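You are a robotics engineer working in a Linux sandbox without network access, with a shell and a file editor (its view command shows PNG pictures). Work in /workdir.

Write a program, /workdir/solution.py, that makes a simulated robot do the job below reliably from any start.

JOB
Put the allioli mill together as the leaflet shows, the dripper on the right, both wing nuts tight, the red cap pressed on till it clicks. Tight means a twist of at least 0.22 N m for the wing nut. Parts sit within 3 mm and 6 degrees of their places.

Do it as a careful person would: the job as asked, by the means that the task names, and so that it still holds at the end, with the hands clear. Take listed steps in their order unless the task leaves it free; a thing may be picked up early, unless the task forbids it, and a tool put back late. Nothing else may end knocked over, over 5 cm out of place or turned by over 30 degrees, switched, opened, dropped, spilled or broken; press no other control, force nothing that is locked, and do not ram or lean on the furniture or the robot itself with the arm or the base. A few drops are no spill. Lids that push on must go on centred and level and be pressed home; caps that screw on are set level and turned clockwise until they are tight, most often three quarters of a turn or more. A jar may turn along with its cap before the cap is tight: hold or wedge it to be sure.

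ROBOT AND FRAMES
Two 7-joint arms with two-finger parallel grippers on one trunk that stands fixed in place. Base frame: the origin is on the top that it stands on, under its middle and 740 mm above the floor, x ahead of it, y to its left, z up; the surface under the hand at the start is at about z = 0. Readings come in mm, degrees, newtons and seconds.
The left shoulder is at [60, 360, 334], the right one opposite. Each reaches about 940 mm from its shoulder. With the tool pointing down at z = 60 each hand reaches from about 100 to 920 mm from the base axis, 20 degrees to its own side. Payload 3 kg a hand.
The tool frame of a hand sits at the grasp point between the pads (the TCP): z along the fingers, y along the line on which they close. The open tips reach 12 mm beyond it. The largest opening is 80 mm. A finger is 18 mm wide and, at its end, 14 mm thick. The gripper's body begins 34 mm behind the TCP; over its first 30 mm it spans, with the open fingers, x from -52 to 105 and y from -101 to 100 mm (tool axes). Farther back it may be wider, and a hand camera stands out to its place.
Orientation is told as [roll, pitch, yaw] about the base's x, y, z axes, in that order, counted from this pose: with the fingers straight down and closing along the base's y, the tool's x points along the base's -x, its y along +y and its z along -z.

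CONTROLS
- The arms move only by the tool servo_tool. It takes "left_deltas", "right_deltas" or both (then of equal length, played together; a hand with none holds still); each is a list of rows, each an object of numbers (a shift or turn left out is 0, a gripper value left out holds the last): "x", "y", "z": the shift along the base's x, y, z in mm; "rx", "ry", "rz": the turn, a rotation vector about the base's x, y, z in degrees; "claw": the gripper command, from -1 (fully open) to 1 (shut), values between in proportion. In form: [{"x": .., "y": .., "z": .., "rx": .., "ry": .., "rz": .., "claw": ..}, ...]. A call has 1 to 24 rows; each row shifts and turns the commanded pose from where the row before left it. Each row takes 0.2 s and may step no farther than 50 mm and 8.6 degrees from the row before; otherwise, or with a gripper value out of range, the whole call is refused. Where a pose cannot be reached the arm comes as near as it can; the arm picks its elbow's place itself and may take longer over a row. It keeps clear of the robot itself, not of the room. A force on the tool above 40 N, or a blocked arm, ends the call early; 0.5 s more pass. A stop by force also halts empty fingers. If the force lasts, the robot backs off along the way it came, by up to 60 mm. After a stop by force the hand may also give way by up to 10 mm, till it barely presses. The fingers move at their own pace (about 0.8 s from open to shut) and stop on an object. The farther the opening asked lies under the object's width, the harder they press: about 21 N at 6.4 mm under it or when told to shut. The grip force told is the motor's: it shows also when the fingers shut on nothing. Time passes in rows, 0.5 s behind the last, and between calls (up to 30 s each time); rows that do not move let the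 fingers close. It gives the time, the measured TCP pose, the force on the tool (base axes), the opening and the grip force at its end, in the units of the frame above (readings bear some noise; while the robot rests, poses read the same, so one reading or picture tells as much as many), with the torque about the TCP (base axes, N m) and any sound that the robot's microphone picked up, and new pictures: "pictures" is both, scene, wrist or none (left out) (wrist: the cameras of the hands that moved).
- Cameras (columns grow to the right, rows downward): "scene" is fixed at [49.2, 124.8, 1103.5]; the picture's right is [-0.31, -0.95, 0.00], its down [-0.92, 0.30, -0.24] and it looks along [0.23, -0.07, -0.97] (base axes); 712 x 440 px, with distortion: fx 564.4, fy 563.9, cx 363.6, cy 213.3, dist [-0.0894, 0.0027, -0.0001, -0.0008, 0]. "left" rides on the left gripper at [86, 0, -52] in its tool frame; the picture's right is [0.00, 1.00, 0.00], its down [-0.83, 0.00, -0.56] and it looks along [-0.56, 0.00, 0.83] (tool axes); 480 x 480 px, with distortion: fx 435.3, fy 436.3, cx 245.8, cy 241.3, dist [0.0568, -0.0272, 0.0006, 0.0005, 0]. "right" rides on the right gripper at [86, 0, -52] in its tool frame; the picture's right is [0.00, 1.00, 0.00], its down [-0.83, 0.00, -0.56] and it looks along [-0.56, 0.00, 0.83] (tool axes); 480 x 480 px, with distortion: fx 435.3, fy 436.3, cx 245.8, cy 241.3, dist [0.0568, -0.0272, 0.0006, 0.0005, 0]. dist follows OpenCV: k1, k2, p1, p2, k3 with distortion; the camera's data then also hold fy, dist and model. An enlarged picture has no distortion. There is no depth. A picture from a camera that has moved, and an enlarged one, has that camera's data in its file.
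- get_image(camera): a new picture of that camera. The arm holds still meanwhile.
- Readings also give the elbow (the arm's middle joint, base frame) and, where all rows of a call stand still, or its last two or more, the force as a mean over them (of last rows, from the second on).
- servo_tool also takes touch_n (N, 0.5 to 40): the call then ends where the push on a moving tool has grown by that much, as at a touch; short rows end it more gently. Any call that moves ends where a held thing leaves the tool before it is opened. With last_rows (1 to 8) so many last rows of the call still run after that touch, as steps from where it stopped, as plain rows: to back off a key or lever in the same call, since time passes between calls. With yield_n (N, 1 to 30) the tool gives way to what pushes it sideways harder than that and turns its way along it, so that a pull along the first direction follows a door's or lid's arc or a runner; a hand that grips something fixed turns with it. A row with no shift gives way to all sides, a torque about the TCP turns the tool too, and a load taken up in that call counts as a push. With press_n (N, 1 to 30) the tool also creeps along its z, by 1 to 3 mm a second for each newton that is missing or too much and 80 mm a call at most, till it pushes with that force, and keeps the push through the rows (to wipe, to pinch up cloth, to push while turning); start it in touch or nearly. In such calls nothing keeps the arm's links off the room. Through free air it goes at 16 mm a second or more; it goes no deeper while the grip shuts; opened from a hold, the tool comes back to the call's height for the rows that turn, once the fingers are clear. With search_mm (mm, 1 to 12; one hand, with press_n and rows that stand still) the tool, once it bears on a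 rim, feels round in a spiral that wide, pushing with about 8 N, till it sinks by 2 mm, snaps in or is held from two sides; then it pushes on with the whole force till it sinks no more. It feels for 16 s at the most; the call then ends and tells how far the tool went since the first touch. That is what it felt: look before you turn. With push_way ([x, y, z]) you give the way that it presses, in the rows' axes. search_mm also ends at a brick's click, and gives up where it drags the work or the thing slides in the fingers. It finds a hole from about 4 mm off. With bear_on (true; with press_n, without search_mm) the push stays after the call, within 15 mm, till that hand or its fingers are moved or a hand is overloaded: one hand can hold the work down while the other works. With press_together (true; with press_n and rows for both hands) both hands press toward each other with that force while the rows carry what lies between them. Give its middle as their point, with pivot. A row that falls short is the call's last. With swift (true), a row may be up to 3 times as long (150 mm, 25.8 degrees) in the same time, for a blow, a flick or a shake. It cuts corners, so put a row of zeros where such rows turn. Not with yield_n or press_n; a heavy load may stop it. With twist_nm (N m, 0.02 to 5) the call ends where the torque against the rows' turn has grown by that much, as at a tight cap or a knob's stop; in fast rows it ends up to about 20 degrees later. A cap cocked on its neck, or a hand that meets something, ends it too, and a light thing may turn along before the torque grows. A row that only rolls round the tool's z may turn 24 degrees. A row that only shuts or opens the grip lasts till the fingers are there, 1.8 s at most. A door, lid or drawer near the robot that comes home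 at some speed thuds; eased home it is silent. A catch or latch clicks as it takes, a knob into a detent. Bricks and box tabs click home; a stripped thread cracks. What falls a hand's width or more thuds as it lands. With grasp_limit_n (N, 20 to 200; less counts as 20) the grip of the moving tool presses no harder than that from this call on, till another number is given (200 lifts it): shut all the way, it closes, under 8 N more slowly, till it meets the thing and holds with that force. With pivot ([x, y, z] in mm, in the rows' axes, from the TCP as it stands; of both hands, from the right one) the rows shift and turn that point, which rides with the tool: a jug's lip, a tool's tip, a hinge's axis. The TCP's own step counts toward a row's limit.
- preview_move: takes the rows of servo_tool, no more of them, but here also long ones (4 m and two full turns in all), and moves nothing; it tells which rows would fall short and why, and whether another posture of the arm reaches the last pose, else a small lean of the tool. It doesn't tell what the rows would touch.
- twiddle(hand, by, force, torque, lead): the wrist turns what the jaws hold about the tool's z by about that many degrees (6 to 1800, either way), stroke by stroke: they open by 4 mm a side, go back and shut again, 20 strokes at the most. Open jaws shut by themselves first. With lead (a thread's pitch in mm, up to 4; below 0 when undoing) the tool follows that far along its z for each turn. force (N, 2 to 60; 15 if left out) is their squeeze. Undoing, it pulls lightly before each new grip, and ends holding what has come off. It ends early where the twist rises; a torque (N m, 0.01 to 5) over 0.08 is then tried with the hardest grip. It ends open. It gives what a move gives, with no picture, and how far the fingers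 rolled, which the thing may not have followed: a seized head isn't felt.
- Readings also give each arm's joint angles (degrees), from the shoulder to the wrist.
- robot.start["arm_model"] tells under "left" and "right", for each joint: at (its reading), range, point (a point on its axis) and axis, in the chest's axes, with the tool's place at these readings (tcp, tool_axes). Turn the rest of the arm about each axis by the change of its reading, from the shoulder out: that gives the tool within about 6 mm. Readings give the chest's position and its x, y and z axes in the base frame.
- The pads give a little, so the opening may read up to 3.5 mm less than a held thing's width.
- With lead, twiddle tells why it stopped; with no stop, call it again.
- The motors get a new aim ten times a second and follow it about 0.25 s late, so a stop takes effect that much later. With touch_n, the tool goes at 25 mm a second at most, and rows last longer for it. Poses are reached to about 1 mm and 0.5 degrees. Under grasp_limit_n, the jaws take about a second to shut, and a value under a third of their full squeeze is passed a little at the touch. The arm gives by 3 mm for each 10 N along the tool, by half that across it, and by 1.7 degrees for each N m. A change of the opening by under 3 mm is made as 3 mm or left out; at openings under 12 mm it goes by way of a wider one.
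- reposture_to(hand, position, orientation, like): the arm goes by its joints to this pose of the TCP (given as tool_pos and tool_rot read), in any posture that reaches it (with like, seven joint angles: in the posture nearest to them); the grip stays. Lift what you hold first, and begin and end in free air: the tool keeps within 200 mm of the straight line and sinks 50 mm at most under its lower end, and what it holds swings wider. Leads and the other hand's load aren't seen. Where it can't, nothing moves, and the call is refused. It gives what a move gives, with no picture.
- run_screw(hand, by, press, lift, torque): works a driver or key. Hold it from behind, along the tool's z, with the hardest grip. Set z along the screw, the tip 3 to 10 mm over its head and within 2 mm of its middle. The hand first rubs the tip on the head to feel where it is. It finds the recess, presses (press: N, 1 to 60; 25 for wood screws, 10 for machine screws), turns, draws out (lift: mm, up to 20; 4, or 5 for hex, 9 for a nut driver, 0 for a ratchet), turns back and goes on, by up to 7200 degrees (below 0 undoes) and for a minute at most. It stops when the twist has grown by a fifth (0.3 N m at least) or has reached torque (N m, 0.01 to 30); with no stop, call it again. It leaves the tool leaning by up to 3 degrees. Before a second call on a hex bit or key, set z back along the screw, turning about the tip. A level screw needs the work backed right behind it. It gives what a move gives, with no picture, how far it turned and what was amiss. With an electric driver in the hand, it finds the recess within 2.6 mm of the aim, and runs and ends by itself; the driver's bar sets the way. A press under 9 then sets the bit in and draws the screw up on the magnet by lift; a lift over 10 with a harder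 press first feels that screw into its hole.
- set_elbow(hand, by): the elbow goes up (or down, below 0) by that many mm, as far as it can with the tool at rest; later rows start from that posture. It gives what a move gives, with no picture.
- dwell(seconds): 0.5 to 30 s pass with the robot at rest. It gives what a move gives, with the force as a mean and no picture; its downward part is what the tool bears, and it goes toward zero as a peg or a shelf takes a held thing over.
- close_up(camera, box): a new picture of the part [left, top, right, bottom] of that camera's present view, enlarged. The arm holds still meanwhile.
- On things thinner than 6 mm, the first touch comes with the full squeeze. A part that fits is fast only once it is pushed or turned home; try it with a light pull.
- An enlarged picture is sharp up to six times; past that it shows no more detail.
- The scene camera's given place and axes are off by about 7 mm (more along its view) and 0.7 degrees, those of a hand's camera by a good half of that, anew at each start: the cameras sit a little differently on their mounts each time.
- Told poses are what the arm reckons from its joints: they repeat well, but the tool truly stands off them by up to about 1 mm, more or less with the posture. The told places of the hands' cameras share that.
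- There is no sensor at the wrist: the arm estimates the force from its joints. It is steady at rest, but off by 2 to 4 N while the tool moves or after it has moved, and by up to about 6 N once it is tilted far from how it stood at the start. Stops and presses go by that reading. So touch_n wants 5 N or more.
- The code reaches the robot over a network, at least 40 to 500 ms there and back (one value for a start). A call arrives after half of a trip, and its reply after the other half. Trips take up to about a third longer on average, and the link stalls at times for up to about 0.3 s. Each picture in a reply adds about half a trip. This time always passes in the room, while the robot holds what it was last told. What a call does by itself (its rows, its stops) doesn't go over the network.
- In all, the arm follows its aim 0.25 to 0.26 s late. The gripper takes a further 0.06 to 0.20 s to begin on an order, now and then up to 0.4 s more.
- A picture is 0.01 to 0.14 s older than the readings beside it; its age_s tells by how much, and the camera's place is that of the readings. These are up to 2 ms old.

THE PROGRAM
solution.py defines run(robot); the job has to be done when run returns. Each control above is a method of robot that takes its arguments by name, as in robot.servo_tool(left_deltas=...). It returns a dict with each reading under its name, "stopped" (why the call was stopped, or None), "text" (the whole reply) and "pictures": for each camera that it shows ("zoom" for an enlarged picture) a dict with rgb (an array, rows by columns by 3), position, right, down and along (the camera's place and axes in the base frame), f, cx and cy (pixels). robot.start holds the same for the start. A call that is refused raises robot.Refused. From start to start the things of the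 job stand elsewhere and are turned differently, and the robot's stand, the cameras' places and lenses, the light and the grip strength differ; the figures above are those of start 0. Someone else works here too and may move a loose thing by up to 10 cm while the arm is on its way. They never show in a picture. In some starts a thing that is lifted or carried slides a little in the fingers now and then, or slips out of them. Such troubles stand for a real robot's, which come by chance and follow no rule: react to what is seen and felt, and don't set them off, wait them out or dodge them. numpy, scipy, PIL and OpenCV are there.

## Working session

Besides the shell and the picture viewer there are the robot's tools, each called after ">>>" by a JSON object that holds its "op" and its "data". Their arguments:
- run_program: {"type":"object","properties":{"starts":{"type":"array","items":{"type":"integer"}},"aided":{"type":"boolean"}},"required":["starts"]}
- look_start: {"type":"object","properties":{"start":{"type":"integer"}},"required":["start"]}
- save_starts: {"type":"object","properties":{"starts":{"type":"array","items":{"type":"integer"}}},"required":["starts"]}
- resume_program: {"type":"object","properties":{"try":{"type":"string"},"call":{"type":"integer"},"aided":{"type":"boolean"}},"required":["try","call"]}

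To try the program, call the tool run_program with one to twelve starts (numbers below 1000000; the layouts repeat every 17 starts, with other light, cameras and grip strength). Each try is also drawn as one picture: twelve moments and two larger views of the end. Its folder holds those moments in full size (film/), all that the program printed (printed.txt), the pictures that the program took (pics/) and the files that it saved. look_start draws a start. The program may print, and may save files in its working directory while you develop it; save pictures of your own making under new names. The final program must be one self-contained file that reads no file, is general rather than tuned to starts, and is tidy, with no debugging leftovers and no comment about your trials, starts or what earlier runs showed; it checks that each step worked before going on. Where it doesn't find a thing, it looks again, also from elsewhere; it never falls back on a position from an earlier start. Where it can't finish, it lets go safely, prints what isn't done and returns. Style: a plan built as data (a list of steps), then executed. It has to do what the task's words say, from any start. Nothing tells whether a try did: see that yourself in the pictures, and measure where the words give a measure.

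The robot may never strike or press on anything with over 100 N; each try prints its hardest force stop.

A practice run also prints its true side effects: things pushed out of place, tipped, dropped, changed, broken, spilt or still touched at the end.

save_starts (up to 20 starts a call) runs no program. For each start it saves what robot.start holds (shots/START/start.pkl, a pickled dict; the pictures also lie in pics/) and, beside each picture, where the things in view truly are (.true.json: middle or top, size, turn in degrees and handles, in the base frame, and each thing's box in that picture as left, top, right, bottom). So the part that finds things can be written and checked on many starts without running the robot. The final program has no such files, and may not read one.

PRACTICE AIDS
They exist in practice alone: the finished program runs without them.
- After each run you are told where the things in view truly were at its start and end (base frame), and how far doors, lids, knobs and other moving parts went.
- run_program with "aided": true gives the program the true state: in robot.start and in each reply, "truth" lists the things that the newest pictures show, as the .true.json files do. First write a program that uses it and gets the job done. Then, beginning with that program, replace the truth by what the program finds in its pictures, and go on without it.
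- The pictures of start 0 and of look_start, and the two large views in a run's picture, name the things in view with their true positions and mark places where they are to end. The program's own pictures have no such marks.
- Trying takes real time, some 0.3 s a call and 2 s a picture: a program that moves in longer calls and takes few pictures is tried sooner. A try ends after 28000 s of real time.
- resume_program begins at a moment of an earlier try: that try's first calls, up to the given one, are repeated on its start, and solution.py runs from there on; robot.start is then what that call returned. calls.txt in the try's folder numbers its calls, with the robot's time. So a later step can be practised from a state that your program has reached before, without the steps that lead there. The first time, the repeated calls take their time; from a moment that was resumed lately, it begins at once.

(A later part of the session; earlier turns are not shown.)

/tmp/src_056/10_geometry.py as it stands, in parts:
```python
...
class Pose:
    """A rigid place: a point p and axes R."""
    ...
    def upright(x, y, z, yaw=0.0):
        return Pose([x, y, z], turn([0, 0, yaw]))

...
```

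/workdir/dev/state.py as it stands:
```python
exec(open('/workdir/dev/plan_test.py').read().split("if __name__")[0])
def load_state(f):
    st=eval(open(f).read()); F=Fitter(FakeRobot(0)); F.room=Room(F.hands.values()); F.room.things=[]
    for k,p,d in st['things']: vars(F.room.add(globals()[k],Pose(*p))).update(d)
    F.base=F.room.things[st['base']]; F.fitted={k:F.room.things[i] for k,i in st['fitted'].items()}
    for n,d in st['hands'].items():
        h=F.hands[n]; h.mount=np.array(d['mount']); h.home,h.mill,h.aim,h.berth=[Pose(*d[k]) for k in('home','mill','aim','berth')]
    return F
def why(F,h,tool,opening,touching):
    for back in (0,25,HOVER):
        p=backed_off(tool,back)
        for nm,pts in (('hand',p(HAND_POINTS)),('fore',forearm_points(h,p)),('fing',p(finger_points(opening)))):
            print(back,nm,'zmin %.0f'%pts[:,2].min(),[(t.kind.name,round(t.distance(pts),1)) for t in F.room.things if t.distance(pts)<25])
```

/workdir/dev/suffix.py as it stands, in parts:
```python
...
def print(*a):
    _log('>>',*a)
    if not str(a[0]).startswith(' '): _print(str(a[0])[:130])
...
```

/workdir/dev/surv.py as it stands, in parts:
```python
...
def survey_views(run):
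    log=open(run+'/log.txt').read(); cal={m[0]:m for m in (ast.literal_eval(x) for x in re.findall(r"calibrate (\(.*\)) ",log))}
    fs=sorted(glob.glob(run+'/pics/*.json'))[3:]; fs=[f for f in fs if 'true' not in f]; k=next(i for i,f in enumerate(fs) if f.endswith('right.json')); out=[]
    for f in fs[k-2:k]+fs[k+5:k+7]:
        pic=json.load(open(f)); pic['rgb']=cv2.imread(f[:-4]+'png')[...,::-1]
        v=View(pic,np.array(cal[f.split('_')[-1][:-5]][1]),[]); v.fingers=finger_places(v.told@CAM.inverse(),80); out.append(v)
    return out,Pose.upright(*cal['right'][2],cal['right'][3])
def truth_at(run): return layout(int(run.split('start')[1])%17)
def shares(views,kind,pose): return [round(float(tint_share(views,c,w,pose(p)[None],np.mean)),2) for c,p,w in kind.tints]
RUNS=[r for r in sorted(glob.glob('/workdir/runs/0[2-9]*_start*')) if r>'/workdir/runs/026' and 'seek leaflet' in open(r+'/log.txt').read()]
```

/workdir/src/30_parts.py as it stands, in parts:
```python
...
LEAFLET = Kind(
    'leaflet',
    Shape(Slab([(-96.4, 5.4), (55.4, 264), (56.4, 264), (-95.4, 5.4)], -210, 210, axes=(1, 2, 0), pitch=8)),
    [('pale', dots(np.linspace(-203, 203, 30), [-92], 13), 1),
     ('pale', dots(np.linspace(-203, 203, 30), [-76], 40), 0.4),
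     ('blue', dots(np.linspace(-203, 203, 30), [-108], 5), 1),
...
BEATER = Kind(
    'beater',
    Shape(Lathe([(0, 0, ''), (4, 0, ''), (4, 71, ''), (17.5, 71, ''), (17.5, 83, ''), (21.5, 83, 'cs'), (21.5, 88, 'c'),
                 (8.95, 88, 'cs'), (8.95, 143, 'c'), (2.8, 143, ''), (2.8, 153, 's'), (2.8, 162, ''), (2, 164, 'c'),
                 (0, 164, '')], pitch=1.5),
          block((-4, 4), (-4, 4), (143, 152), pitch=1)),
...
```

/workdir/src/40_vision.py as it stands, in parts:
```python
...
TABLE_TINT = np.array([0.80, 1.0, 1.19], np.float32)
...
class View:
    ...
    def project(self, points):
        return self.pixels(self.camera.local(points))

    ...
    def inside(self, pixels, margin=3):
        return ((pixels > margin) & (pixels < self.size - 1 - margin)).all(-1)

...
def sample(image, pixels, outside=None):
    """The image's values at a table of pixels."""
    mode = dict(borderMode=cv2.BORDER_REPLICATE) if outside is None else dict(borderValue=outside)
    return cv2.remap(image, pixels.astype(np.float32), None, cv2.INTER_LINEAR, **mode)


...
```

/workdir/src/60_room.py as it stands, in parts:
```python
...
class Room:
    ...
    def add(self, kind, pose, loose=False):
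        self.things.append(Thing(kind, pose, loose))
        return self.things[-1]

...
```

```bash
cd /workdir; ls runs/056_start264 | head -60; sed -n 1,64p runs/056_start264/log.txt | cut -c1-170; cat dev/surv.py; cat dev/build.sh
```

```text
c001.pkl
c002.pkl
calls.txt
f003.pkl
f003_MORTAR.jpg
f004.pkl
f004_RING.jpg
f005.pkl
f005_BRIDGE.jpg
f006.pkl
f006_x.jpg
f007.pkl
f007_MORTAR.jpg
f008.pkl
f008_MORTAR.jpg
f009.pkl
f009_MORTAR.jpg
f010.pkl
f010_MORTAR.jpg
f011.pkl
f011_MORTAR.jpg
f012.pkl
f012_BASE.jpg
f013.pkl
f013_MORTAR.jpg
f014.pkl
f014_RING.jpg
f015.pkl
f015_BRIDGE.jpg
f016.pkl
f016_x.jpg
f017.pkl
f017_RING.jpg
f018.pkl
f018_RING.jpg
f019.pkl
f019_RING.jpg
f020.pkl
f020_RING.jpg
f021.pkl
f021_RING.jpg
f022.pkl
f022_MORTAR.jpg
f023.pkl
f023_RING.jpg
f024.pkl
f024_BRIDGE.jpg
f025.pkl
f025_x.jpg
f026.pkl
f026_BRIDGE.jpg
f027.pkl
f027_x.jpg
f028.pkl
f028_BRIDGE.jpg
f029.pkl
f029_x.jpg
f030.pkl
f030_BRIDGE.jpg
f031.pkl
[  0     0] >> finding the parts
[  1     2]     servo l 7  [379.7, 319.2, 410.8] [-0.6, 33.7, -0.3] F [0.0, -0.2, 0.9] Mz 0.07 op 80.1   
[  2     4]     servo r 8  [380.5, -320.2, 410.3] [-0.3, 33.8, -0.3] F [-1.0, 1.3, 0.1] Mz 0.06 op 80.1   
[  3     7]     servo l 7  [360.7, 30.7, 410.4] [0.1, 34.2, 0.1] F [-0.1, 1.5, 1.3] Mz 0.19 op 80.1   
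[  4     7]   seek base [([298.8, 2.6, 0.0], 90, np.float32(0.85))] 0.4s
[  5    10]     servo l 4  [276.1, -6.4, 262.3] [-0.1, 15.2, 19.7] F [-0.1, 1.1, 1.3] Mz 0.07 op 80.1   
[  7    12]     servo l 9  [320.9, -19.5, 231.0] [0.2, 29.9, -44.8] F [0.9, 1.7, 0.4] Mz 0.09 op 80.1 [32, 11, 22, 119, 1, 80, 10]  
[  9    14]     servo l 7  [299.0, 72.8, 240.7] [0.1, -0.1, -90.1] F [0.2, -0.3, 0.9] Mz -0.05 op 80.1   
[ 11    16]     servo l 6  [390.7, 93.5, 254.7] [0.0, -10.0, -135.1] F [-0.5, 0.5, 1.1] Mz 0.03 op 80.1   
[ 13    19]     servo l 7  [337.3, 2.3, 249.9] [0.1, 10.0, 179.8] F [-1.6, -0.2, 0.4] Mz -0.04 op 80.1   
[ 14    19]   calib support [0.86, 0.86, 0.85, 0.83, 0.86]
[ 14    19]  calibrate ('left', [-2.77, -2.19, -5.22, -0.15, 0.21, 0.06], [298.1, 0.99, 0.13], -90.27) 14.7s
[ 15    26]     servo l 23  [337.3, -0.1, 410.9] [0.1, 20.0, 0.6] F [-1.7, -0.1, 0.4] Mz 0.02 op 80.1 [32, -11, 13, 117, 16, 88, 42]  
[ 18    29]     servo l 10  [376.9, 300.3, 411.2] [-0.2, 34.1, 0.0] F [-0.2, 0.7, 1.0] Mz 0.23 op 80.1 [20, -20, -11, 126, 3, 107, 11]  
[ 20    31]     servo r 9  [274.2, 8.7, 262.7] [0.0, 15.2, -20.0] F [0.3, 1.3, 0.0] Mz 0.13 op 80.1 [16, -17, 38, 143, 29, 59, 55]  
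[ 22    34]     servo r 9  [319.6, 22.2, 231.6] [0.3, 30.1, 45.0] F [0.6, 0.5, -0.3] Mz 0.11 op 80.1 [18, 13, 37, 119, -2, 81, 12]  
[ 24    36]     servo r 7  [297.9, -69.6, 241.2] [-0.4, -0.1, 90.2] F [0.1, 1.2, -0.2] Mz 0.1 op 80.1   
[ 26    38]     servo r 6  [389.2, -90.9, 255.2] [0.3, -10.2, 135.1] F [-0.7, 0.6, -0.3] Mz 0.11 op 80.1   
[ 28    40]     servo r 7  [336.7, 1.7, 250.3] [-0.1, 10.1, 180.0] F [-0.1, 0.1, 0.4] Mz 0.03 op 80.1   
[ 29    40]   calib support [0.82, 0.8, 0.86, 0.83, 0.82]
[ 29    40]  calibrate ('right', [-0.07, 0.77, 0.18, -0.17, -0.06, -0.38], [298.39, 0.6, -0.03], -89.86) 13.7s
[ 30    47]     servo r 23  [339.4, 1.1, 409.5] [-0.2, 20.0, -0.4] F [0.1, 1.1, -0.5] Mz 0.02 op 80.1 [14, -12, 30, 117, 19, 89, 40]  
[ 33    50]     servo r 10  [379.2, -298.8, 409.4] [0.2, 34.1, -0.1] F [0.2, 1.7, 0.4] Mz 0.1 op 80.1 [2, -19, 5, 126, 6, 107, 6]  
[ 34    50]   seek leaflet [] 2.8s
[ 34    50]   seek leaflet [] 2.9s
[ 34    50]   seek mortar [([309.0, 212.4, 0.0], 0, np.float32(0.93))] 3.0s
[ 34    50]   seek splash ring [([351.2, 361.6, 0.0], 0, np.float32(0.91))] 3.2s
[ 34    50]   seek bridge [([512.5, 274.8, 14.0], -57, np.float32(0.92))] 4.4s
[ 34    50]   seek beater [([461.9, 87.8, 15.0], 152, np.float32(0.67))] 4.9s
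[ 34    50]   seek dripper [([400.4, -225.5, 16.0], 0, np.float32(0.84))] 2.2s
[ 34    50]   seek dripper lid [([312.0, -262.3, 0.0], 0, np.float32(0.95))] 2.8s
[ 34    50]   seek crank [([294.4, -361.3, 0.0], -139, np.float32(0.77))] 6.4s
[ 34    50]   seek wing nut [] 10.0s
[ 34    50]   seek red cap [] 2.7s
[ 34    50]   seek leaflet [] 2.7s
[ 34    50]   seek wing nut [] 11.1s
[ 34    50]   seek red cap [] 1.1s
[ 34    50]   seek leaflet [([582.2, -91.0, 0.0], -83, np.float32(1.0))] 2.2s
[ 34    50]   seek wing nut [([234.2, -178.0, 0.0], 102, np.float32(0.82)), ([186.4, -123.4, 0.0], 100, np.float32(0.8))] 2.2s
[ 34    50]   seek red cap [] 0.2s
[ 34    50]   seek red cap [] 0.1s
[ 34    50]   seek red cap [] 0.3s
[ 34    50]   seek red cap [] 0.6s
[ 36    65]     servo l 8  [339.6, 509.5, 450.7] [-0.2, 34.1, 0.0] F [-0.6, -0.3, 0.7] Mz 0.13 op 80.1   
[ 38    67]     servo r 9  [318.5, -38.5, 409.6] [0.1, 34.2, -0.2] F [-1.2, 1.5, -0.2] Mz 0.03 op 80.1 [14, -12, 24, 118, 25, 100, 35]  
[ 39    68]     servo r 1  [318.7, -38.8, 409.7] [0.2, 34.1, -0.1] F [-1.4, 1.6, -0.4] Mz 0.03 op 80.1   
[ 40    68]   seek red cap [] 0.9s
[ 42    72]     servo r 14  [340.9, -510.1, 450.1] [-0.3, 33.8, 0.0] F [-0.1, 2.9, -0.7] Mz 0.21 op 80.1 [-4, -23, -13, 123, -14, 112, -16]  
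[ 44    75]     servo l 14  [317.0, 41.1, 411.2] [0.0, 34.1, 0.1] F [-0.5, -0.6, 0.4] Mz 0.04 op 80.1 [29, -11, 10, 119, 23, 100, 37]  
[ 45    76]     servo l 1  [317.3, 40.4, 411.1] [-0.1, 34.1, 0.0] F [-0.4, -0.3, 0.6] Mz 0.05 op 80.1   
[ 46    76]   seek red cap [] 0.7s
[ 48    80]     servo l 14  [339.0, 510.8, 450.6] [-0.3, 34.1, 0.0] F [-1.0, 0.0, 1.8] Mz 0.11 op 80.1 [12, -25, -26, 122, -17, 114, -11]  
[ 50    83]     servo r 14  [458.4, -39.1, 410.5] [-0.2, 34.0, 0.2] F [0.7, 2.0, 0.9] Mz 0.14 op 80.1 [16, 10, 17, 93, 15, 106, 34]  
[ 51    84]     servo r 1  [458.5, -39.4, 410.6] [-0.1, 34.0, 0.2] F [0.8, 2.2, 0.9] Mz 0.14 op 80.1   
[ 52    84]   seek red cap [] 0.3s
[ 54    88]     servo r 14  [339.6, -509.9, 450.0] [-0.1, 33.9, 0.2] F [0.2, 2.9, -0.4] Mz 0.13 op 80.1 [-5, -23, -12, 123, -14, 112, -17]  
[ 56    91]     servo l 14  [458.1, 40.6, 410.9] [0.2, 34.1, 0.1] F [-0.1, 1.3, 1.4] Mz 0.06 op 80.1 [29, 10, 2, 93, 17, 106, 32]  
[ 57    92]     servo l 1  [458.1, 40.6, 410.9] [0.2, 34.1, 0.2] F [-0.1, 1.3, 1.4] Mz 0.06 op 80.1   
[ 58    92]   seek red cap [] 0.2s
[ 60    96]     servo l 14  [340.2, 510.6, 450.9] [0.0, 34.1, 0.1] F [-0.6, 0.7, 1.0] Mz 0.03 op 80.1 [10, -25, -25, 122, -17, 114, -12]  
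[ 62    99]     servo r 10  [318.0, -219.5, 409.7] [-0.1, 34.0, 0.0] F [-0.1, 1.6, 0.0] Mz 0.02 op 80.1 [6, -27, 11, 132, 14, 107, 15]  
[ 63    99]     servo r 1  [318.1, -219.6, 409.8] [0.0, 34.0, 0.1] F [-0.3, 1.4, 0.1] Mz 0.0 op 80.1   
[ 64    99]   seek red cap [([240.1, -338.7, 0.0], 0, np.float32(0.65))] 0.5s
[ 64    99] >> mortar
exec(open('/workdir/dev/state.py').read())
import ast
CAM=Pose(CAMERA_AT,Rotation.from_matrix(np.array([[0,1,0],[-0.83,0,-0.56],[-0.56,0,0.83]]).T).as_matrix())
def survey_views(run):
    log=open(run+'/log.txt').read(); cal={m[0]:m for m in (ast.literal_eval(x) for x in re.findall(r"calibrate (\(.*\)) ",log))}
    fs=sorted(glob.glob(run+'/pics/*.json'))[3:]; fs=[f for f in fs if 'true' not in f]; k=next(i for i,f in enumerate(fs) if f.endswith('right.json')); out=[]
    for f in fs[k-2:k]+fs[k+5:k+7]:
        pic=json.load(open(f)); pic['rgb']=cv2.imread(f[:-4]+'png')[...,::-1]
        v=View(pic,np.array(cal[f.split('_')[-1][:-5]][1]),[]); v.fingers=finger_places(v.told@CAM.inverse(),80); out.append(v)
    return out,Pose.upright(*cal['right'][2],cal['right'][3])
def truth_at(run): return layout(int(run.split('start')[1])%17)
def shares(views,kind,pose): return [round(float(tint_share(views,c,w,pose(p)[None],np.mean)),2) for c,p,w in kind.tints]
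RUNS=[r for r in sorted(glob.glob('/workdir/runs/0[2-9]*_start*')) if r>'/workdir/runs/026' and 'seek leaflet' in open(r+'/log.txt').read()]
#!/bin/bash
# build.sh [final | extra.py]
cd /workdir
if [ "$1" = final ]; then cat src/*.py > solution.py; else cat src/*.py dev/suffix.py $1 > solution.py; fi
python -c "import ast;ast.parse(open('solution.py').read());exec(open('solution.py').read().replace(\"open('log.txt','w')\",\"open('/tmp/log.txt','w')\"))"
```

```bash
cd /workdir; cat dev/state.py; cat dev/mont.py; cat > /tmp/s1.py <<'E'
exec(open('/workdir/dev/surv.py').read())
views,base=survey_views('/workdir/runs/056_start264')
im=np.vstack([np.hstack([views[0].rgb,views[2].rgb]),np.hstack([views[1].rgb,views[3].rgb])]).astype(np.uint8)
cv2.imwrite('/tmp/m.png',im[...,::-1])
print(len(RUNS)); print(truth_at('runs/056_start264'))
E
python /tmp/s1.py
```

```text
exec(open('/workdir/dev/plan_test.py').read().split("if __name__")[0])
def load_state(f):
    st=eval(open(f).read()); F=Fitter(FakeRobot(0)); F.room=Room(F.hands.values()); F.room.things=[]
    for k,p,d in st['things']: vars(F.room.add(globals()[k],Pose(*p))).update(d)
    F.base=F.room.things[st['base']]; F.fitted={k:F.room.things[i] for k,i in st['fitted'].items()}
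    for n,d in st['hands'].items():
        h=F.hands[n]; h.mount=np.array(d['mount']); h.home,h.mill,h.aim,h.berth=[Pose(*d[k]) for k in('home','mill','aim','berth')]
    return F
def why(F,h,tool,opening,touching):
    for back in (0,25,HOVER):
        p=backed_off(tool,back)
        for nm,pts in (('hand',p(HAND_POINTS)),('fore',forearm_points(h,p)),('fing',p(finger_points(opening)))):
            print(back,nm,'zmin %.0f'%pts[:,2].min(),[(t.kind.name,round(t.distance(pts),1)) for t in F.room.things if t.distance(pts)<25])
import sys, pickle, numpy as np
from PIL import Image, ImageDraw
def load(p):
    if p.endswith('.pkl'):
        r=pickle.load(open(p,'rb')); pic=list(r['pictures'].values())[0]; return Image.fromarray(pic['rgb'])
    return Image.open(p).convert('RGB')
def mont(paths, out, cols=3, rot=True, size=480):
    n=len(paths); rows=(n+cols-1)//cols
    W=Image.new('RGB',(size*min(cols,n),size*rows))
    for j,p in enumerate(paths):
        im=load(p)
        if rot and im.size[0]==im.size[1]: im=im.rotate(180)
        s=size/max(im.size); im=im.resize((int(im.size[0]*s),int(im.size[1]*s)),Image.LANCZOS)
        ImageDraw.Draw(im).text((3,3),p.split('/')[-1],fill=(255,255,0))
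        W.paste(im,((j%cols)*size,(j//cols)*size))
    W.save(out)
if __name__=='__main__':
    a=sys.argv[1:]; size=480; cols=3
    while a[0].startswith('-'):
        if a[0]=='-s': size=int(a[1])
        if a[0]=='-c': cols=int(a[1])
        a=a[2:]
    mont(a,'/tmp/m.png',cols=cols,size=size)
130
<__main__.Fitter object at 0x7f7cdb715160>
```

View /tmp/m.png

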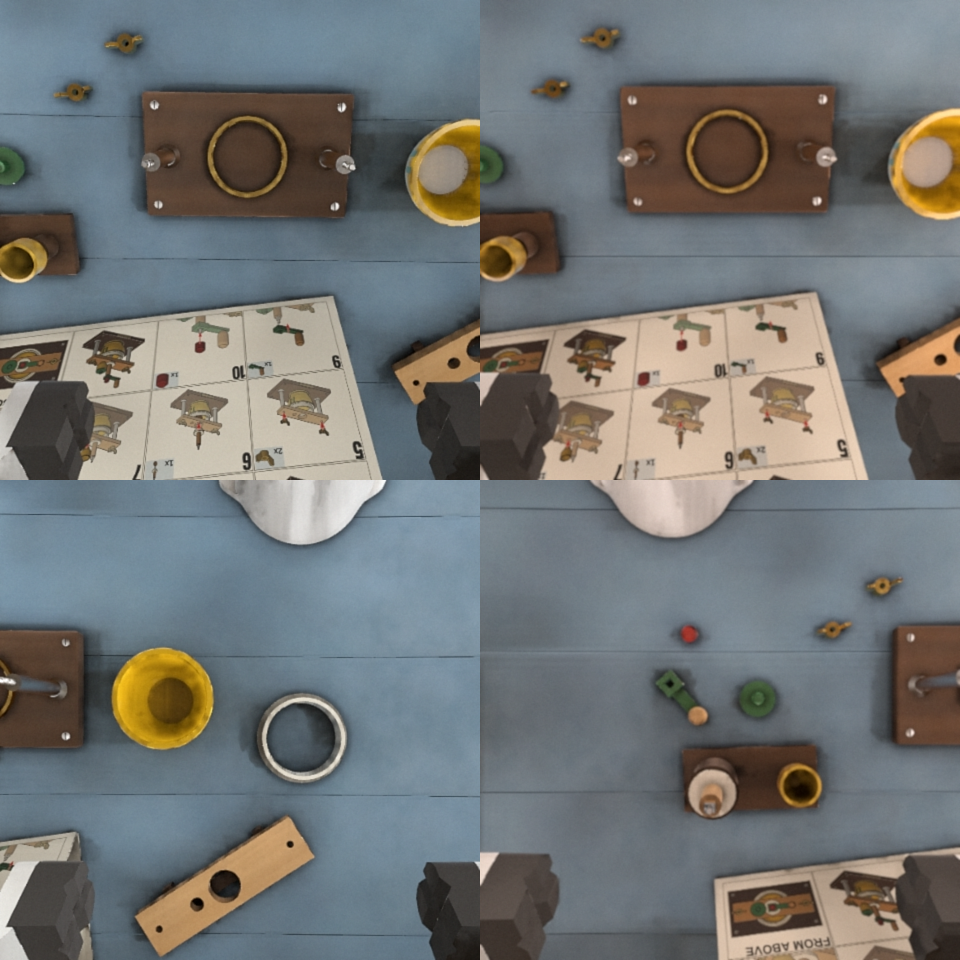

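```bash
cd /workdir; cat > /tmp/s1.py <<'E'
exec(open('/workdir/dev/surv.py').read())
views,base=survey_views('/workdir/runs/056_start264')
def hsv(v,pts):
    b=cv2.GaussianBlur(v.rgb,(0,0),0.8)*(TABLE_TINT/v.table)
    H=cv2.cvtColor(b,cv2.COLOR_RGB2HSV)
    px=v.project(pts); ok=v.inside(px)
    if not ok.any(): return None
    return np.round(np.median(sample(H,px[ok][None])[0],0),2)
L=Pose.upright(582.2,-91,0,-83); B=Pose.upright(405,-311,15,0)
for v in views:
    col=cv2.GaussianBlur(v.rgb,(0,0),0.8)[::3,::3].reshape(-1,3); r,g,b=col.T
    print('table',v.table, (v.table/v.table[1]).round(2), ((b>1.2*r)&(b>1.03*g)).mean().round(2), ((b>1.05*r)&(b>1.0*g)).mean().round(2), np.median(col[(b>1.05*r)&(b>g)],0))
    print(' leaflet',hsv(v,L(LEAFLET.tints[0][1])), shares([v],LEAFLET,L))
    print(' beater',hsv(v,B(BEATER.tints[1][1])), shares([v],BEATER,B))
E
python /tmp/s1.py; cat dev/plan_test.py | head -50
```

```text
table [103.360916 122.511955 136.01715 ] [0.84 1.   1.11] 0.5 0.52 [102.59299 121.55976 134.9393 ]
 leaflet [9.363e+01 2.000e-02 1.290e+00] [0.84, 0.66, 0.98, 0.96]
 beater None [0.6, 0.6, 0.6]
table [109.45273 130.66809 144.97794] [0.84 1.   1.11] 0.73 0.76 [108.644005 129.47696  143.59224 ]
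 leaflet [7.496e+01 5.000e-02 1.200e+00] [0.87, 0.6, 0.92, 0.91]
 beater None [0.6, 0.6, 0.6]
table [ 97.4718  121.83975 144.98932] [0.8  1.   1.19] 0.01 0.48 [113.779076 123.81061  132.05615 ]
 leaflet [29.28  0.23  1.42] [0.03, 0.04, 0.03, 0.05]
 beater None [0.6, 0.6, 0.6]
table [ 92.24027 115.30034 137.20741] [0.8  1.   1.19] 0.02 0.73 [108.233536 117.06683  124.6017  ]
 leaflet [28.8   0.23  1.45] [0.06, 0.06, 0.05, 0.05]
 beater [27.55  0.24  1.5 ] [0.82, 0.04, 0.73]
exec(open('/workdir/dev/lib.py').read())
import json
class FakeRobot:
    Refused=KeyError
    def __init__(s,n): s.start=pickle.load(open(f'/workdir/shots/{n}/start.pkl','rb'))
def layout(n):
    th={}
    for f in glob.glob(f'/workdir/shots/{n}/pics/*.true.json'):
        for t in json.load(open(f))['things']: th[(t['name'],tuple(t['centre']))]=t
    F=Fitter(FakeRobot(n)); F.room=Room(F.hands.values()); F.base=F.room.add(BASE,Pose.upright(300,100 if n in(0,11) else 0,0,-90))
    for t in th.values():
        k=BRIDGE_REST if t['name']=='bridge rest' else TRUE[t['name']]; F.room.add(k,true_pose(t),bool(k.pinches))
    return F
def desc(F,th,h):
    c,g=next(F.grasps(th,h),(None,None))
    if not g: return 99,'NONE'
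    return c,'%s%s%d/%d%s(%.1f r%.0f)'%('' if serves(g,h) else '*',g.hand.name[0],th.kind.pinches.index(g.pinch),g.lean,'R' if g.offset else '',c,F.room.hand_room(g.hand,g.tool,g.opening,[th]))
if __name__=='__main__':
  for n in map(int,sys.argv[1:]) if sys.argv[1:] else range(17):
    F=layout(n); F0=layout(n); out=[]
    for step in PLAN:
        if type(step) is not Mount: continue
        c=[t for t in F.room.all(step.kind) if t.loose]
        if not c: continue
        th=c[0]; h=F.hands[step.hand]; c,d=desc(F,th,h)
        if c>2 and step.hand=='right':
            c0,d0=desc(F0,F0.room.things[F.room.things.index(th)],F0.hands[step.hand])
            if c0<c-0.5: d+='<early '+d0+'>'
        if c>1.2 or 'early' in d: out.append(step.kind.name.split()[-1][:4]+':'+d)
        under=F.fitted[step.onto] if step.onto in F.fitted else F.base
        th.pose=Pose(under.pose(step.at),F.base.pose.R); th.loose=False; F.fitted[step.name]=th
    print(n,' '.join(out))
```

```bash
cd /workdir; cat > /tmp/s2.py <<'E'
import glob,cv2,numpy as np,json,pickle
runs=sorted(glob.glob('/workdir/runs/0[2-9]*_start*'))
def cols(f):
    rgb=cv2.imread(f)[...,::-1].astype(np.float32)
    return cv2.GaussianBlur(rgb,(0,0),0.8)[::3,::3].reshape(-1,3)
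def adaptive(c,p=90,w=0.1):
    blu=np.log((c[:,2]+20)/(c[:,0]+20))
    t=c[blu>np.percentile(blu,p)-w]
    return np.median(t,0),len(t)/len(c)
def old(c):
    r,g,b=c.T; t=c[(b>1.2*r)&(b>1.03*g)]
    return (np.median(t,0) if len(t)>500 else np.array([.8,1,1.19])*np.median(g)),len(t)/len(c)
seen=set(); out=[]
for r in runs:
    s=int(r.split('start')[1])
    if s in seen: continue
    fs=[f for f in sorted(glob.glob(r+'/pics/*.png'))]
    if len(fs)<19: continue
    seen.add(s)
    for h in('left','right'):
        hs=[f for f in fs if f.endswith(h+'.png')]
        rows=[]
        for f in hs[:9]:
            c=cols(f); a,sa=adaptive(c); o,so=old(c)
            rows.append((a[2]/a[0],a[2]/a[1],sa,o[2]/o[0],so,a[1]))
        rows=np.array(rows); out.append((s,h,rows))
out.sort(key=lambda o:np.median(o[2][:,0]))
print(len(out))
for s,h,rows in out[:14]+out[len(out)//2:len(out)//2+2]+out[-8:]:
    print(s,h,'B/R',rows[:,0].round(2),'B/G %.2f'%np.median(rows[:,1]),'share',rows[:,2].min().round(2),rows[0,2].round(2),'old',np.median(rows[:,3]).round(2),np.median(rows[:,4]).round(2),'G',rows[:,5].min().round(),rows[:,5].max().round())
E
python /tmp/s2.py
```

```text
Traceback (most recent call last):
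  File "/tmp/s2.py", line 27, in <module>
    out.sort(key=lambda o:np.median(o[2][:,0]))
    ~~~~~~~~^^^^^^^^^^^^^^^^^^^^^^^^^^^^^^^^^^^
  File "/tmp/s2.py", line 27, in <lambda>
    out.sort(key=lambda o:np.median(o[2][:,0]))
                                    ~~~~^^^^^
IndexError: too many indices for array: array is 1-dimensional, but 2 were indexed
```

```bash
cd /workdir; sed -i 's/rows=np.array(rows); out.append((s,h,rows))/rows=np.array(rows); out+=[(s,h,rows)]*(len(rows)>3)/' /tmp/s2.py; python /tmp/s2.py
```

```text
165
263 left B/R [0.76 1.16 1.16 1.17 1.16 1.16 1.17 1.15 1.17] B/G 1.09 share 0.47 0.75 old 1.21 0.02 G 90.0 112.0
264 right B/R [1.13 1.17 1.16 1.15 1.16 1.17 1.16 1.15 1.17] B/G 1.07 share 0.4 0.4 old 1.49 0.02 G 90.0 132.0
226 right B/R [1.18 1.21 1.19 1.19 1.19 1.21 1.19 1.19 1.19] B/G 1.07 share 0.3 0.3 old 1.22 0.32 G 91.0 149.0
211 right B/R [1.19 1.23 1.22 1.22 1.21 1.23 1.22 1.21 1.21] B/G 1.09 share 0.41 0.41 old 1.23 0.44 G 77.0 121.0
267 right B/R [1.23 1.26 1.24 1.23 1.24 1.25 1.24 1.23 1.23] B/G 1.09 share 0.35 0.35 old 1.25 0.49 G 106.0 159.0
126 right B/R [1.21 1.26 1.25 1.24 1.24 1.25 1.24 1.24 1.24] B/G 1.08 share 0.37 0.37 old 1.25 0.51 G 83.0 135.0
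224 right B/R [1.23 1.25 1.27 1.26 1.26 1.26 1.25 1.25 1.24] B/G 1.13 share 0.53 0.54 old 1.26 0.57 G 87.0 118.0
106 left B/R [1.26 1.28 1.27 1.28 1.27 1.27 1.27 1.26 1.26] B/G 1.10 share 0.24 0.24 old 1.27 0.58 G 117.0 149.0
222 left B/R [1.27 1.28 1.28 1.28 1.27 1.27 1.28 1.27 1.28] B/G 1.12 share 0.11 0.11 old 1.28 0.54 G 83.0 104.0
244 right B/R [1.25 1.29 1.29 1.27 1.28 1.28 1.28 1.27 1.26] B/G 1.11 share 0.28 0.28 old 1.28 0.56 G 68.0 111.0
108 left B/R [1.27 1.28 1.28 1.29 1.28 1.28 1.28 1.27 1.29] B/G 1.13 share 0.22 0.22 old 1.28 0.56 G 84.0 112.0
244 left B/R [1.27 1.28 1.28 1.28 1.28 1.28 1.29 1.27 1.29] B/G 1.12 share 0.29 0.29 old 1.28 0.57 G 78.0 106.0
222 right B/R [1.26 1.28 1.29 1.28 1.29 1.29 1.29 1.28 1.28] B/G 1.14 share 0.43 0.43 old 1.28 0.55 G 85.0 122.0
115 right B/R [1.26 1.31 1.3  1.29 1.29 1.3  1.29 1.28 1.29] B/G 1.10 share 0.24 0.24 old 1.29 0.55 G 80.0 137.0
258 left B/R [0.95 1.43 1.41 1.43 1.43 1.43 1.43 1.41 1.42] B/G 1.19 share 0.54 0.74 old 1.42 0.66 G 120.0 153.0
250 left B/R [0.95 1.44 1.43 1.43 1.42 1.43 1.43 1.42 1.42] B/G 1.14 share 0.49 0.89 old 1.43 0.6 G 128.0 163.0
239 left B/R [1.61 1.61 1.59 1.6  1.59 1.59 1.6  1.58 1.57] B/G 1.25 share 0.22 0.22 old 1.59 0.64 G 103.0 142.0
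229 left B/R [1.04 1.61 1.6  1.61 1.61 1.6  1.6  1.59 1.6 ] B/G 1.24 share 0.47 0.88 old 1.6 0.64 G 101.0 152.0
256 left B/R [1.63 1.63 1.61 1.61 1.61 1.61 1.61 1.6  1.6 ] B/G 1.23 share 0.23 0.23 old 1.61 0.66 G 118.0 145.0
259 left B/R [1.61 1.62 1.61 1.63 1.62 1.62 1.63 1.6  1.61] B/G 1.27 share 0.2 0.2 old 1.62 0.66 G 88.0 118.0
271 left B/R [1.63 1.62 1.62 1.65 1.62 1.63 1.61 1.62 1.62] B/G 1.25 share 0.18 0.18 old 1.62 0.64 G 81.0 121.0
205 right B/R [1.61 1.66 1.65 1.63 1.64 1.65 1.64 1.64 1.63] B/G 1.24 share 0.48 0.54 old 1.63 0.65 G 94.0 125.0
259 right B/R [1.63 1.67 1.66 1.64 1.64 1.64 1.65 1.65 1.65] B/G 1.28 share 0.44 0.44 old 1.65 0.68 G 93.0 134.0
232 left B/R [1.66 1.66 1.67 1.67 1.66 1.67 1.66 1.66 1.67] B/G 1.30 share 0.31 0.31 old 1.66 0.67 G 89.0 109.0
```

```bash
cd /workdir; cat dev/ed.py; grep -n "View(" dev/*.py | cut -c1-200; cat dev/suffix.py; cat dev/lib.py | head -40
```

```text
def sub(p,a,b):
    p='/workdir/'+p; s=open(p).read(); assert s.count(a)==1,(p,a,s.count(a)); open(p,'w').write(s.replace(a,b))
def between(p,a,b,new):
    p='/workdir/'+p; s=open(p).read(); i=s.index(a); j=s.index(b,i) if b else len(s); open(p,'w').write(s[:i]+new+s[j:])
G,S,P,V,A,R,K,L='src/10_geometry.py src/20_solids.py src/30_parts.py src/40_vision.py src/50_arm.py src/60_room.py src/70_skills.py src/80_plan.py'.split()
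dev/lib.py:6:    v=View(pic,mount,finger_places(tool,st[hand+'_opening'])); v.truth=r.get('truth'); v.tool=tool
dev/lib.py:26:    v=View(pic,mount,finger_places(Pose(p,Rm),op)); v.tool=Pose(p,Rm); v.opening=op; return v
dev/surv.py:9:        v=View(pic,np.array(cal[f.split('_')[-1][:-5]][1]),[]); v.fingers=finger_places(v.told@CAM.inverse(),80); out.append(v)


# ======== dev only
import pickle as _pk, time as _tm, os as _os, traceback as _tb
_LOG=open('log.txt','w'); _N=[0]; _ST={'t':0,'truth':None,'call':0,'pic':0}
def _log(*a):
    _LOG.write('[%3d %5.0f] '%(_ST['call'],_ST['t'])+' '.join(str(x) for x in a)+'\n'); _LOG.flush()
_print=print
def print(*a):
    _log('>>',*a)
    if not str(a[0]).startswith(' '): _print(str(a[0])[:130])
def _r(v,n=1): return np.round(np.asarray(v,float),n).tolist()
_fit=fit; _QUIET=[0]
def _overlay(view,shape,pose,blockers,sunk,name):
    im=cv2.resize(view.rgb.astype(np.uint8),None,fx=1.5,fy=1.5,interpolation=cv2.INTER_CUBIC)
    s=Sight(view,shape,lambda c:view.camera.inverse()@pose,blockers,sunk); _,px,_=s.trace(None)
    for u in px: cv2.circle(im,tuple(np.round(((u+0.5)*1.5-0.5)*4).astype(int)),3,(255,0,255),-1,cv2.LINE_AA,2)
    cv2.imwrite(name,im[::-1,::-1,::-1],[1,88])
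def _name(shape):
    return next((k for k,v in globals().items() if (isinstance(v,Kind) and v.shape is shape) or v is shape),'x')
def fit(views, shape, pose, spread, blockers=(), sunk=-1.0, about=None):
    m=_fit(views,shape,pose,spread,blockers,sunk,about)
    if not _QUIET[0]:
        _N[0]+=1; nm=_name(shape); ab=about or pose
        _overlay(views[-1],shape,m.pose,blockers,sunk,'f%03d_%s.jpg'%(_N[0],nm))
        _pk.dump(dict(views=[v.raw for v in views],shape=nm,pose=(pose.p,pose.R),spread=spread,blockers=[(_name(s),p.p,p.R) for s,p in blockers],sunk=sunk,about=about and (about.p,about.R),truth=_ST['truth']),open('f%03d.pkl'%_N[0],'wb'))
        _log('  fit f%03d'%_N[0],nm,'p',_r(m.pose.p),'yaw %.1f tilt %.1f'%(m.pose.yaw,m.pose.tilt),'d',_r(ab.R.T@(m.pose.p-pose.p)),_r(ab.R.T@turn_vector(m.pose.R@pose.R.T)),'sup %.2f'%m.support)
    return m
_align=align
def align(sights,spread):
    c=_align(sights,spread)
    if len(spread)>6:
        _N[0]+=1; _pk.dump(dict(views=[s.view.raw for s in sights],base=[(p.p,p.R) for p in [sights[0].view.told@sights[0].placing(np.zeros(len(spread)))]][0],change=c),open('c%03d.pkl'%_N[0],'wb'))
        _log('  calib support',_r([s.support(c)[0] for s in sights],2))
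    return c
_seek=seek
def seek(views,kind,*a,**k):
    _QUIET[0]+=1; t=_tm.time(); ms=_seek(views,kind,*a,**k); _QUIET[0]-=1
    if not _QUIET[0]: _log('  seek',kind.name,[(_r(m.pose.p),round(m.pose.yaw),round(m.support,2)) for m in ms],'%.1fs'%(_tm.time()-t))
    return ms
_view=Hand.view
def _v(self,picture,table=None):
    v=_view(self,picture,table); v.raw=(_ST['picfile'],{k:x for k,x in picture.items() if k!='rgb'},self.mount.copy(),self.pose.p,self.pose.R,self.opening); return v
Hand.view=_v
class _Spy:
    def __init__(s,r): s.r=r; s.start=r.start; s.Refused=r.Refused
    def __getattr__(s,n):
        def f(**k):
            rep=getattr(s.r,n)(**k); _ST['call']+=1
            if rep.get('truth'): _ST['truth']=rep['truth']
            if 't' in rep: _ST['t']=rep['t']
            for c,p in (rep.get('pictures') or {}).items():
                _ST['pic']+=1; _ST['picfile']='p%03d.png'%_ST['pic']; cv2.imwrite(_ST['picfile'],np.asarray(p['rgb'])[...,::-1])
            h=k.get('hand') or ('left' if 'left_deltas' in k else 'right')
            extra=[l for l in rep['text'].split('\n') if not re.match(r'(t:|head pan|left_|right_|chest|left joints|right joints|taken)',l)]
            opts={a:b for a,b in k.items() if 'deltas' not in a and a not in('position','orientation','like','push_way')}
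            if n=='preview_move':
                if 'fall short' in rep['text']: _log('   preview',h,rep['text'][:170].replace('\n',' '))
            elif h+'_tool_pos' in rep and 'camera' not in k:
                _log('   ',n[:5],h[0],len(k.get(h+'_deltas',[])),opts or '',rep[h+'_tool_pos'],rep[h+'_tool_rot'],'F',rep[h+'_ft_force'],'Mz',rep[h+'_moment'][2],'op',rep[h+'_opening'],[round(x) for x in rep[h+'_joint angles']] if len(k.get(h+'_deltas',[0]*9))>8 else '','STOP' if rep['stopped'] else '',' | '.join(extra)[:400].replace('stopped: stopped in','').replace('the force on the tool changed by as much as was asked; the commanded pose now lies on the row\'s line, as far along as the tool got','touch'))
            return rep
        return f
def _wrap(cls,name,show):
    g=getattr(cls,name)
    def f(self,*a,**k):
        t=_tm.time(); r=g(self,*a,**k); _log(' '+name,show(self,r,*a),'%.1fs'%(_tm.time()-t)); return r
    setattr(cls,name,f)
_wrap(Fitter,'calibrate',lambda s,r,h:(h.name,_r(h.mount,2),_r(h.mill.p,2),round(h.mill.yaw,2)))
_wrap(Fitter,'approach',lambda s,g,*a:(g.thing.kind.name,g.hand.name,g.thing.kind.lying and g.thing.kind.lying[2:],'pinch',[q is g.pinch for q in g.thing.kind.pinches].index(True),g.yaw,round(g.pinch.width),_r(g.pinch.at,0),'yaw',round(hand_yaw(g.tool)),'lean',g.lean,'open',g.opening,'room %.1f strain %.2f'%(s.room.hand_room(g.hand,g.tool,g.opening,[g.thing]),strain(g.hand,g.tool))))
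_wrap(Fitter,'measure',lambda s,p,h,t:('CHECK',t.kind.name,_r(p.p-t.pose.p),round(p.tilt,1),round(wrap(p.yaw-s.base.pose.yaw),1)))
def _P(p): return p and (p.p.tolist(),p.R.tolist())
_KN={id(v):k for k,v in list(globals().items()) if isinstance(v,Kind)}
def _dump(F,name):
    st=dict(call=_ST['call'],things=[(_KN[id(part_of(t.kind))],_P(t.pose),{k:v for k,v in vars(t).items() if k not in('kind','pose') and isinstance(v,(bool,int,float))}) for t in F.room.things],fitted={k:F.room.things.index(t) for k,t in F.fitted.items()},base=F.room.things.index(F.base),
        hands={n:dict(mount=h.mount.tolist(),home=_P(h.home),berth=_P(h.berth),mill=_P(h.mill),aim=_P(h.aim)) for n,h in F.hands.items()})
    open('state_%s.txt'%name.replace(' ','_'),'w').write(repr(st))
def _restore(F,st):
    F.room=Room(F.hands.values()); F.room.things=[]
    for k,p,d in st['things']: vars(F.room.add(globals()[k],Pose(*p))).update(d)
    for t in F.room.things:
        if t.loose and t.kind.rest and abs(t.pose.p[2]-t.kind.rest)<1: t.stand=(F.room.all(BRIDGE_REST if t.kind is BRIDGE else HOLDER)+[None])[0]
    F.room.all(MAST) or F.room.add(MAST,Pose())
    F.base=F.room.things[st['base']]; F.fitted={k:F.room.things[i] for k,i in st['fitted'].items()}
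    for n,d in st['hands'].items():
        h=F.hands[n]; h.mount=np.array(d['mount']); h.home,h.mill,h.aim,h.berth=[Pose(*d[k]) for k in('home','mill','aim','berth')]; h.grasp=Grasp(None,h,NUT.pinches[0])
    _ST['call']=st['call']
_perform=Fitter.perform
def _pf(self,action,step):
    _log('>>',step.name); self.base and _dump(self,step.name); r=_perform(self,action,step)
    w={'splash ring':'ring','left wing nut':'nut','right wing nut':'nut','left nut tight':'nut','right nut tight':'nut','red cap':'cap','dripper':'oil dripper'}.get(step.name,step.name)
    if _ST['truth']: _log('  TRUE',[(t['centre'][:2],t['foot_top_z'][0],t['yaw'],t['tilt']) for t in _ST['truth'] if t['name'].endswith(w)])
    return r
Fitter.perform=_pf
_run=run
def run(robot):
    try: _run(_Spy(robot))
    except Exception: _log(_tb.format_exc()); _print(_tb.format_exc()[-400:])
_recover=Fitter.recover
def _rc(self):
    _log('  RECOVER; last text:',[h.reply['stopped'] for h in self.hands.values() if h.reply['stopped']]); _recover(self)
    if _ST['truth']: _log('  TRUTH',[(t['name'][-6:],t['centre'],t['yaw'],t['tilt']) for t in _ST['truth'] if t['tilt']>3])
Fitter.recover=_rc
_identify=Fitter.identify
def _idf(self,thing,view,hints=()):
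    t=_tm.time(); _QUIET[0]+=1; rr=_identify(self,thing,view,hints); r=rr and rr[0]; _QUIET[0]-=1; _N[0]+=1; k=part_of(thing.kind)
    w={'splash ring':'ring','dripper':'oil dripper'}.get(k.name,k.name.split()[-1])
    tr=[(x['centre'],x['foot_top_z'][0],x['yaw'],x['tilt']) for x in _ST['truth'] or [] if x['name'].endswith(w)]
    _pk.dump(dict(view=view.raw,table=view.table,part=_KN[id(k)],seat=_P(thing.seat),truth=tr,things=[(_KN[id(part_of(x.kind))],_P(x.pose)) for x in self.room.things if x is not thing and not x.lost]),open('i%03d.pkl'%_N[0],'wb'))
    if r: _overlay(view,r[0].shape,r[1].pose,(),-1,'i%03d.jpg'%_N[0])
    _log('  identify i%03d'%_N[0],k.name,r and (r[0].lying and r[0].lying[2:],_r(r[1].pose.p),round(r[1].pose.yaw),round(r[1].pose.tilt),round(float(r[1].support),2)),'%.0fs'%(_tm.time()-t),'true',[x for x in tr if x[3]>20 or x[0][2]<100]); return rr
Fitter.identify=_idf
import glob, pickle, time, sys
for _f in sorted(glob.glob('/workdir/src/*.py')): exec(compile(open(_f).read(),_f,'exec'))
def loadview(f, mount=np.zeros(6), hand=None):
    r=pickle.load(open(f,'rb')); k,pic=list(r['pictures'].items())[0]; hand=hand or k; st=r['state']
    tool=Pose(st[hand+'_tool_pos'],Rotation.from_euler('xyz',st[hand+'_tool_rot'],degrees=True).as_matrix()@TOOL_DOWN)
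    v=View(pic,mount,finger_places(tool,st[hand+'_opening'])); v.truth=r.get('truth'); v.tool=tool
    return v
def overlay(view, items, scale=2, crop=None, blockers=()):
    im=cv2.resize(view.rgb.astype(np.uint8),None,fx=scale,fy=scale,interpolation=cv2.INTER_CUBIC)
    for shape,pose,*rest in items:
        s=Sight(view,shape,lambda c:view.camera.inverse()@pose,blockers,rest[0] if rest else -1); _,px,_=s.trace(None)
        for u in px: cv2.circle(im,tuple(np.round(((u+0.5)*scale-0.5)*4).astype(int)),4,(255,0,255),-1,cv2.LINE_AA,2)
    return np.ascontiguousarray(im[::-1,::-1])
def sheet(ims,cols=3,size=480,out='/tmp/m.png'):
    rows=(len(ims)+cols-1)//cols; W=np.zeros((rows*size,min(cols,len(ims))*size,3),np.uint8)
    for j,im in enumerate(ims):
        s=size/max(im.shape[:2]); im=cv2.resize(np.ascontiguousarray(im),None,fx=s,fy=s,interpolation=cv2.INTER_AREA)[:size,:size]
        W[(j//cols)*size:(j//cols)*size+im.shape[0],(j%cols)*size:(j%cols)*size+im.shape[1]]=im
    cv2.imwrite(out,W[...,::-1])
TRUE={'small yellow mortar':MORTAR,'splash ring':RING,'mill bridge':BRIDGE,'amber oil dripper':DRIPPER,'dripper lid':LID,'beater':BEATER,'green crank':CRANK,'wing nut':NUT,'red hub cap':CAP,'allioli mill leaflet':LEAFLET,'beater holder':HOLDER}
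def true_pose(th):
    p=Pose.upright(*th['centre'][:2],th['foot_top_z'][0],th['yaw'])
    return p.nudged([23.9,0,0,0,0,0]) if th['name']=='green crank' else p
def rawview(raw,folder):
    f,pic,mount,p,Rm,op=raw; pic=dict(pic); pic['rgb']=cv2.imread(folder+'/'+f)[...,::-1]
    v=View(pic,mount,finger_places(Pose(p,Rm),op)); v.tool=Pose(p,Rm); v.opening=op; return v
def shape_of(n):
    v=globals()[n]; return v.shape if isinstance(v,Kind) else v
def loadfit(f):
    import os
    d=pickle.load(open(f,'rb')); fo=os.path.dirname(f) or '.'
    d['views']=[rawview(r,fo) for r in d['views']]; d['name']=d['shape']; d['shape']=shape_of(d['shape']); d['pose']=Pose(*d['pose'])
    d['blockers']=[(shape_of(n),Pose(p,Rm)) for n,p,Rm in d['blockers'] if n!='x']; d['about']=d['about'] and Pose(*d['about']); return d
def refit(d,**k):
    a=dict(views=d['views'],shape=d['shape'],pose=d['pose'],spread=d['spread'],blockers=d['blockers'],sunk=d['sunk'],about=d['about']); a.update(k); return fit(**a)
def truth_of(d,word): return [(t['centre'],t['yaw'],t['tilt'],t['foot_top_z']) for t in d['truth'] or [] if word in t['name']]
```

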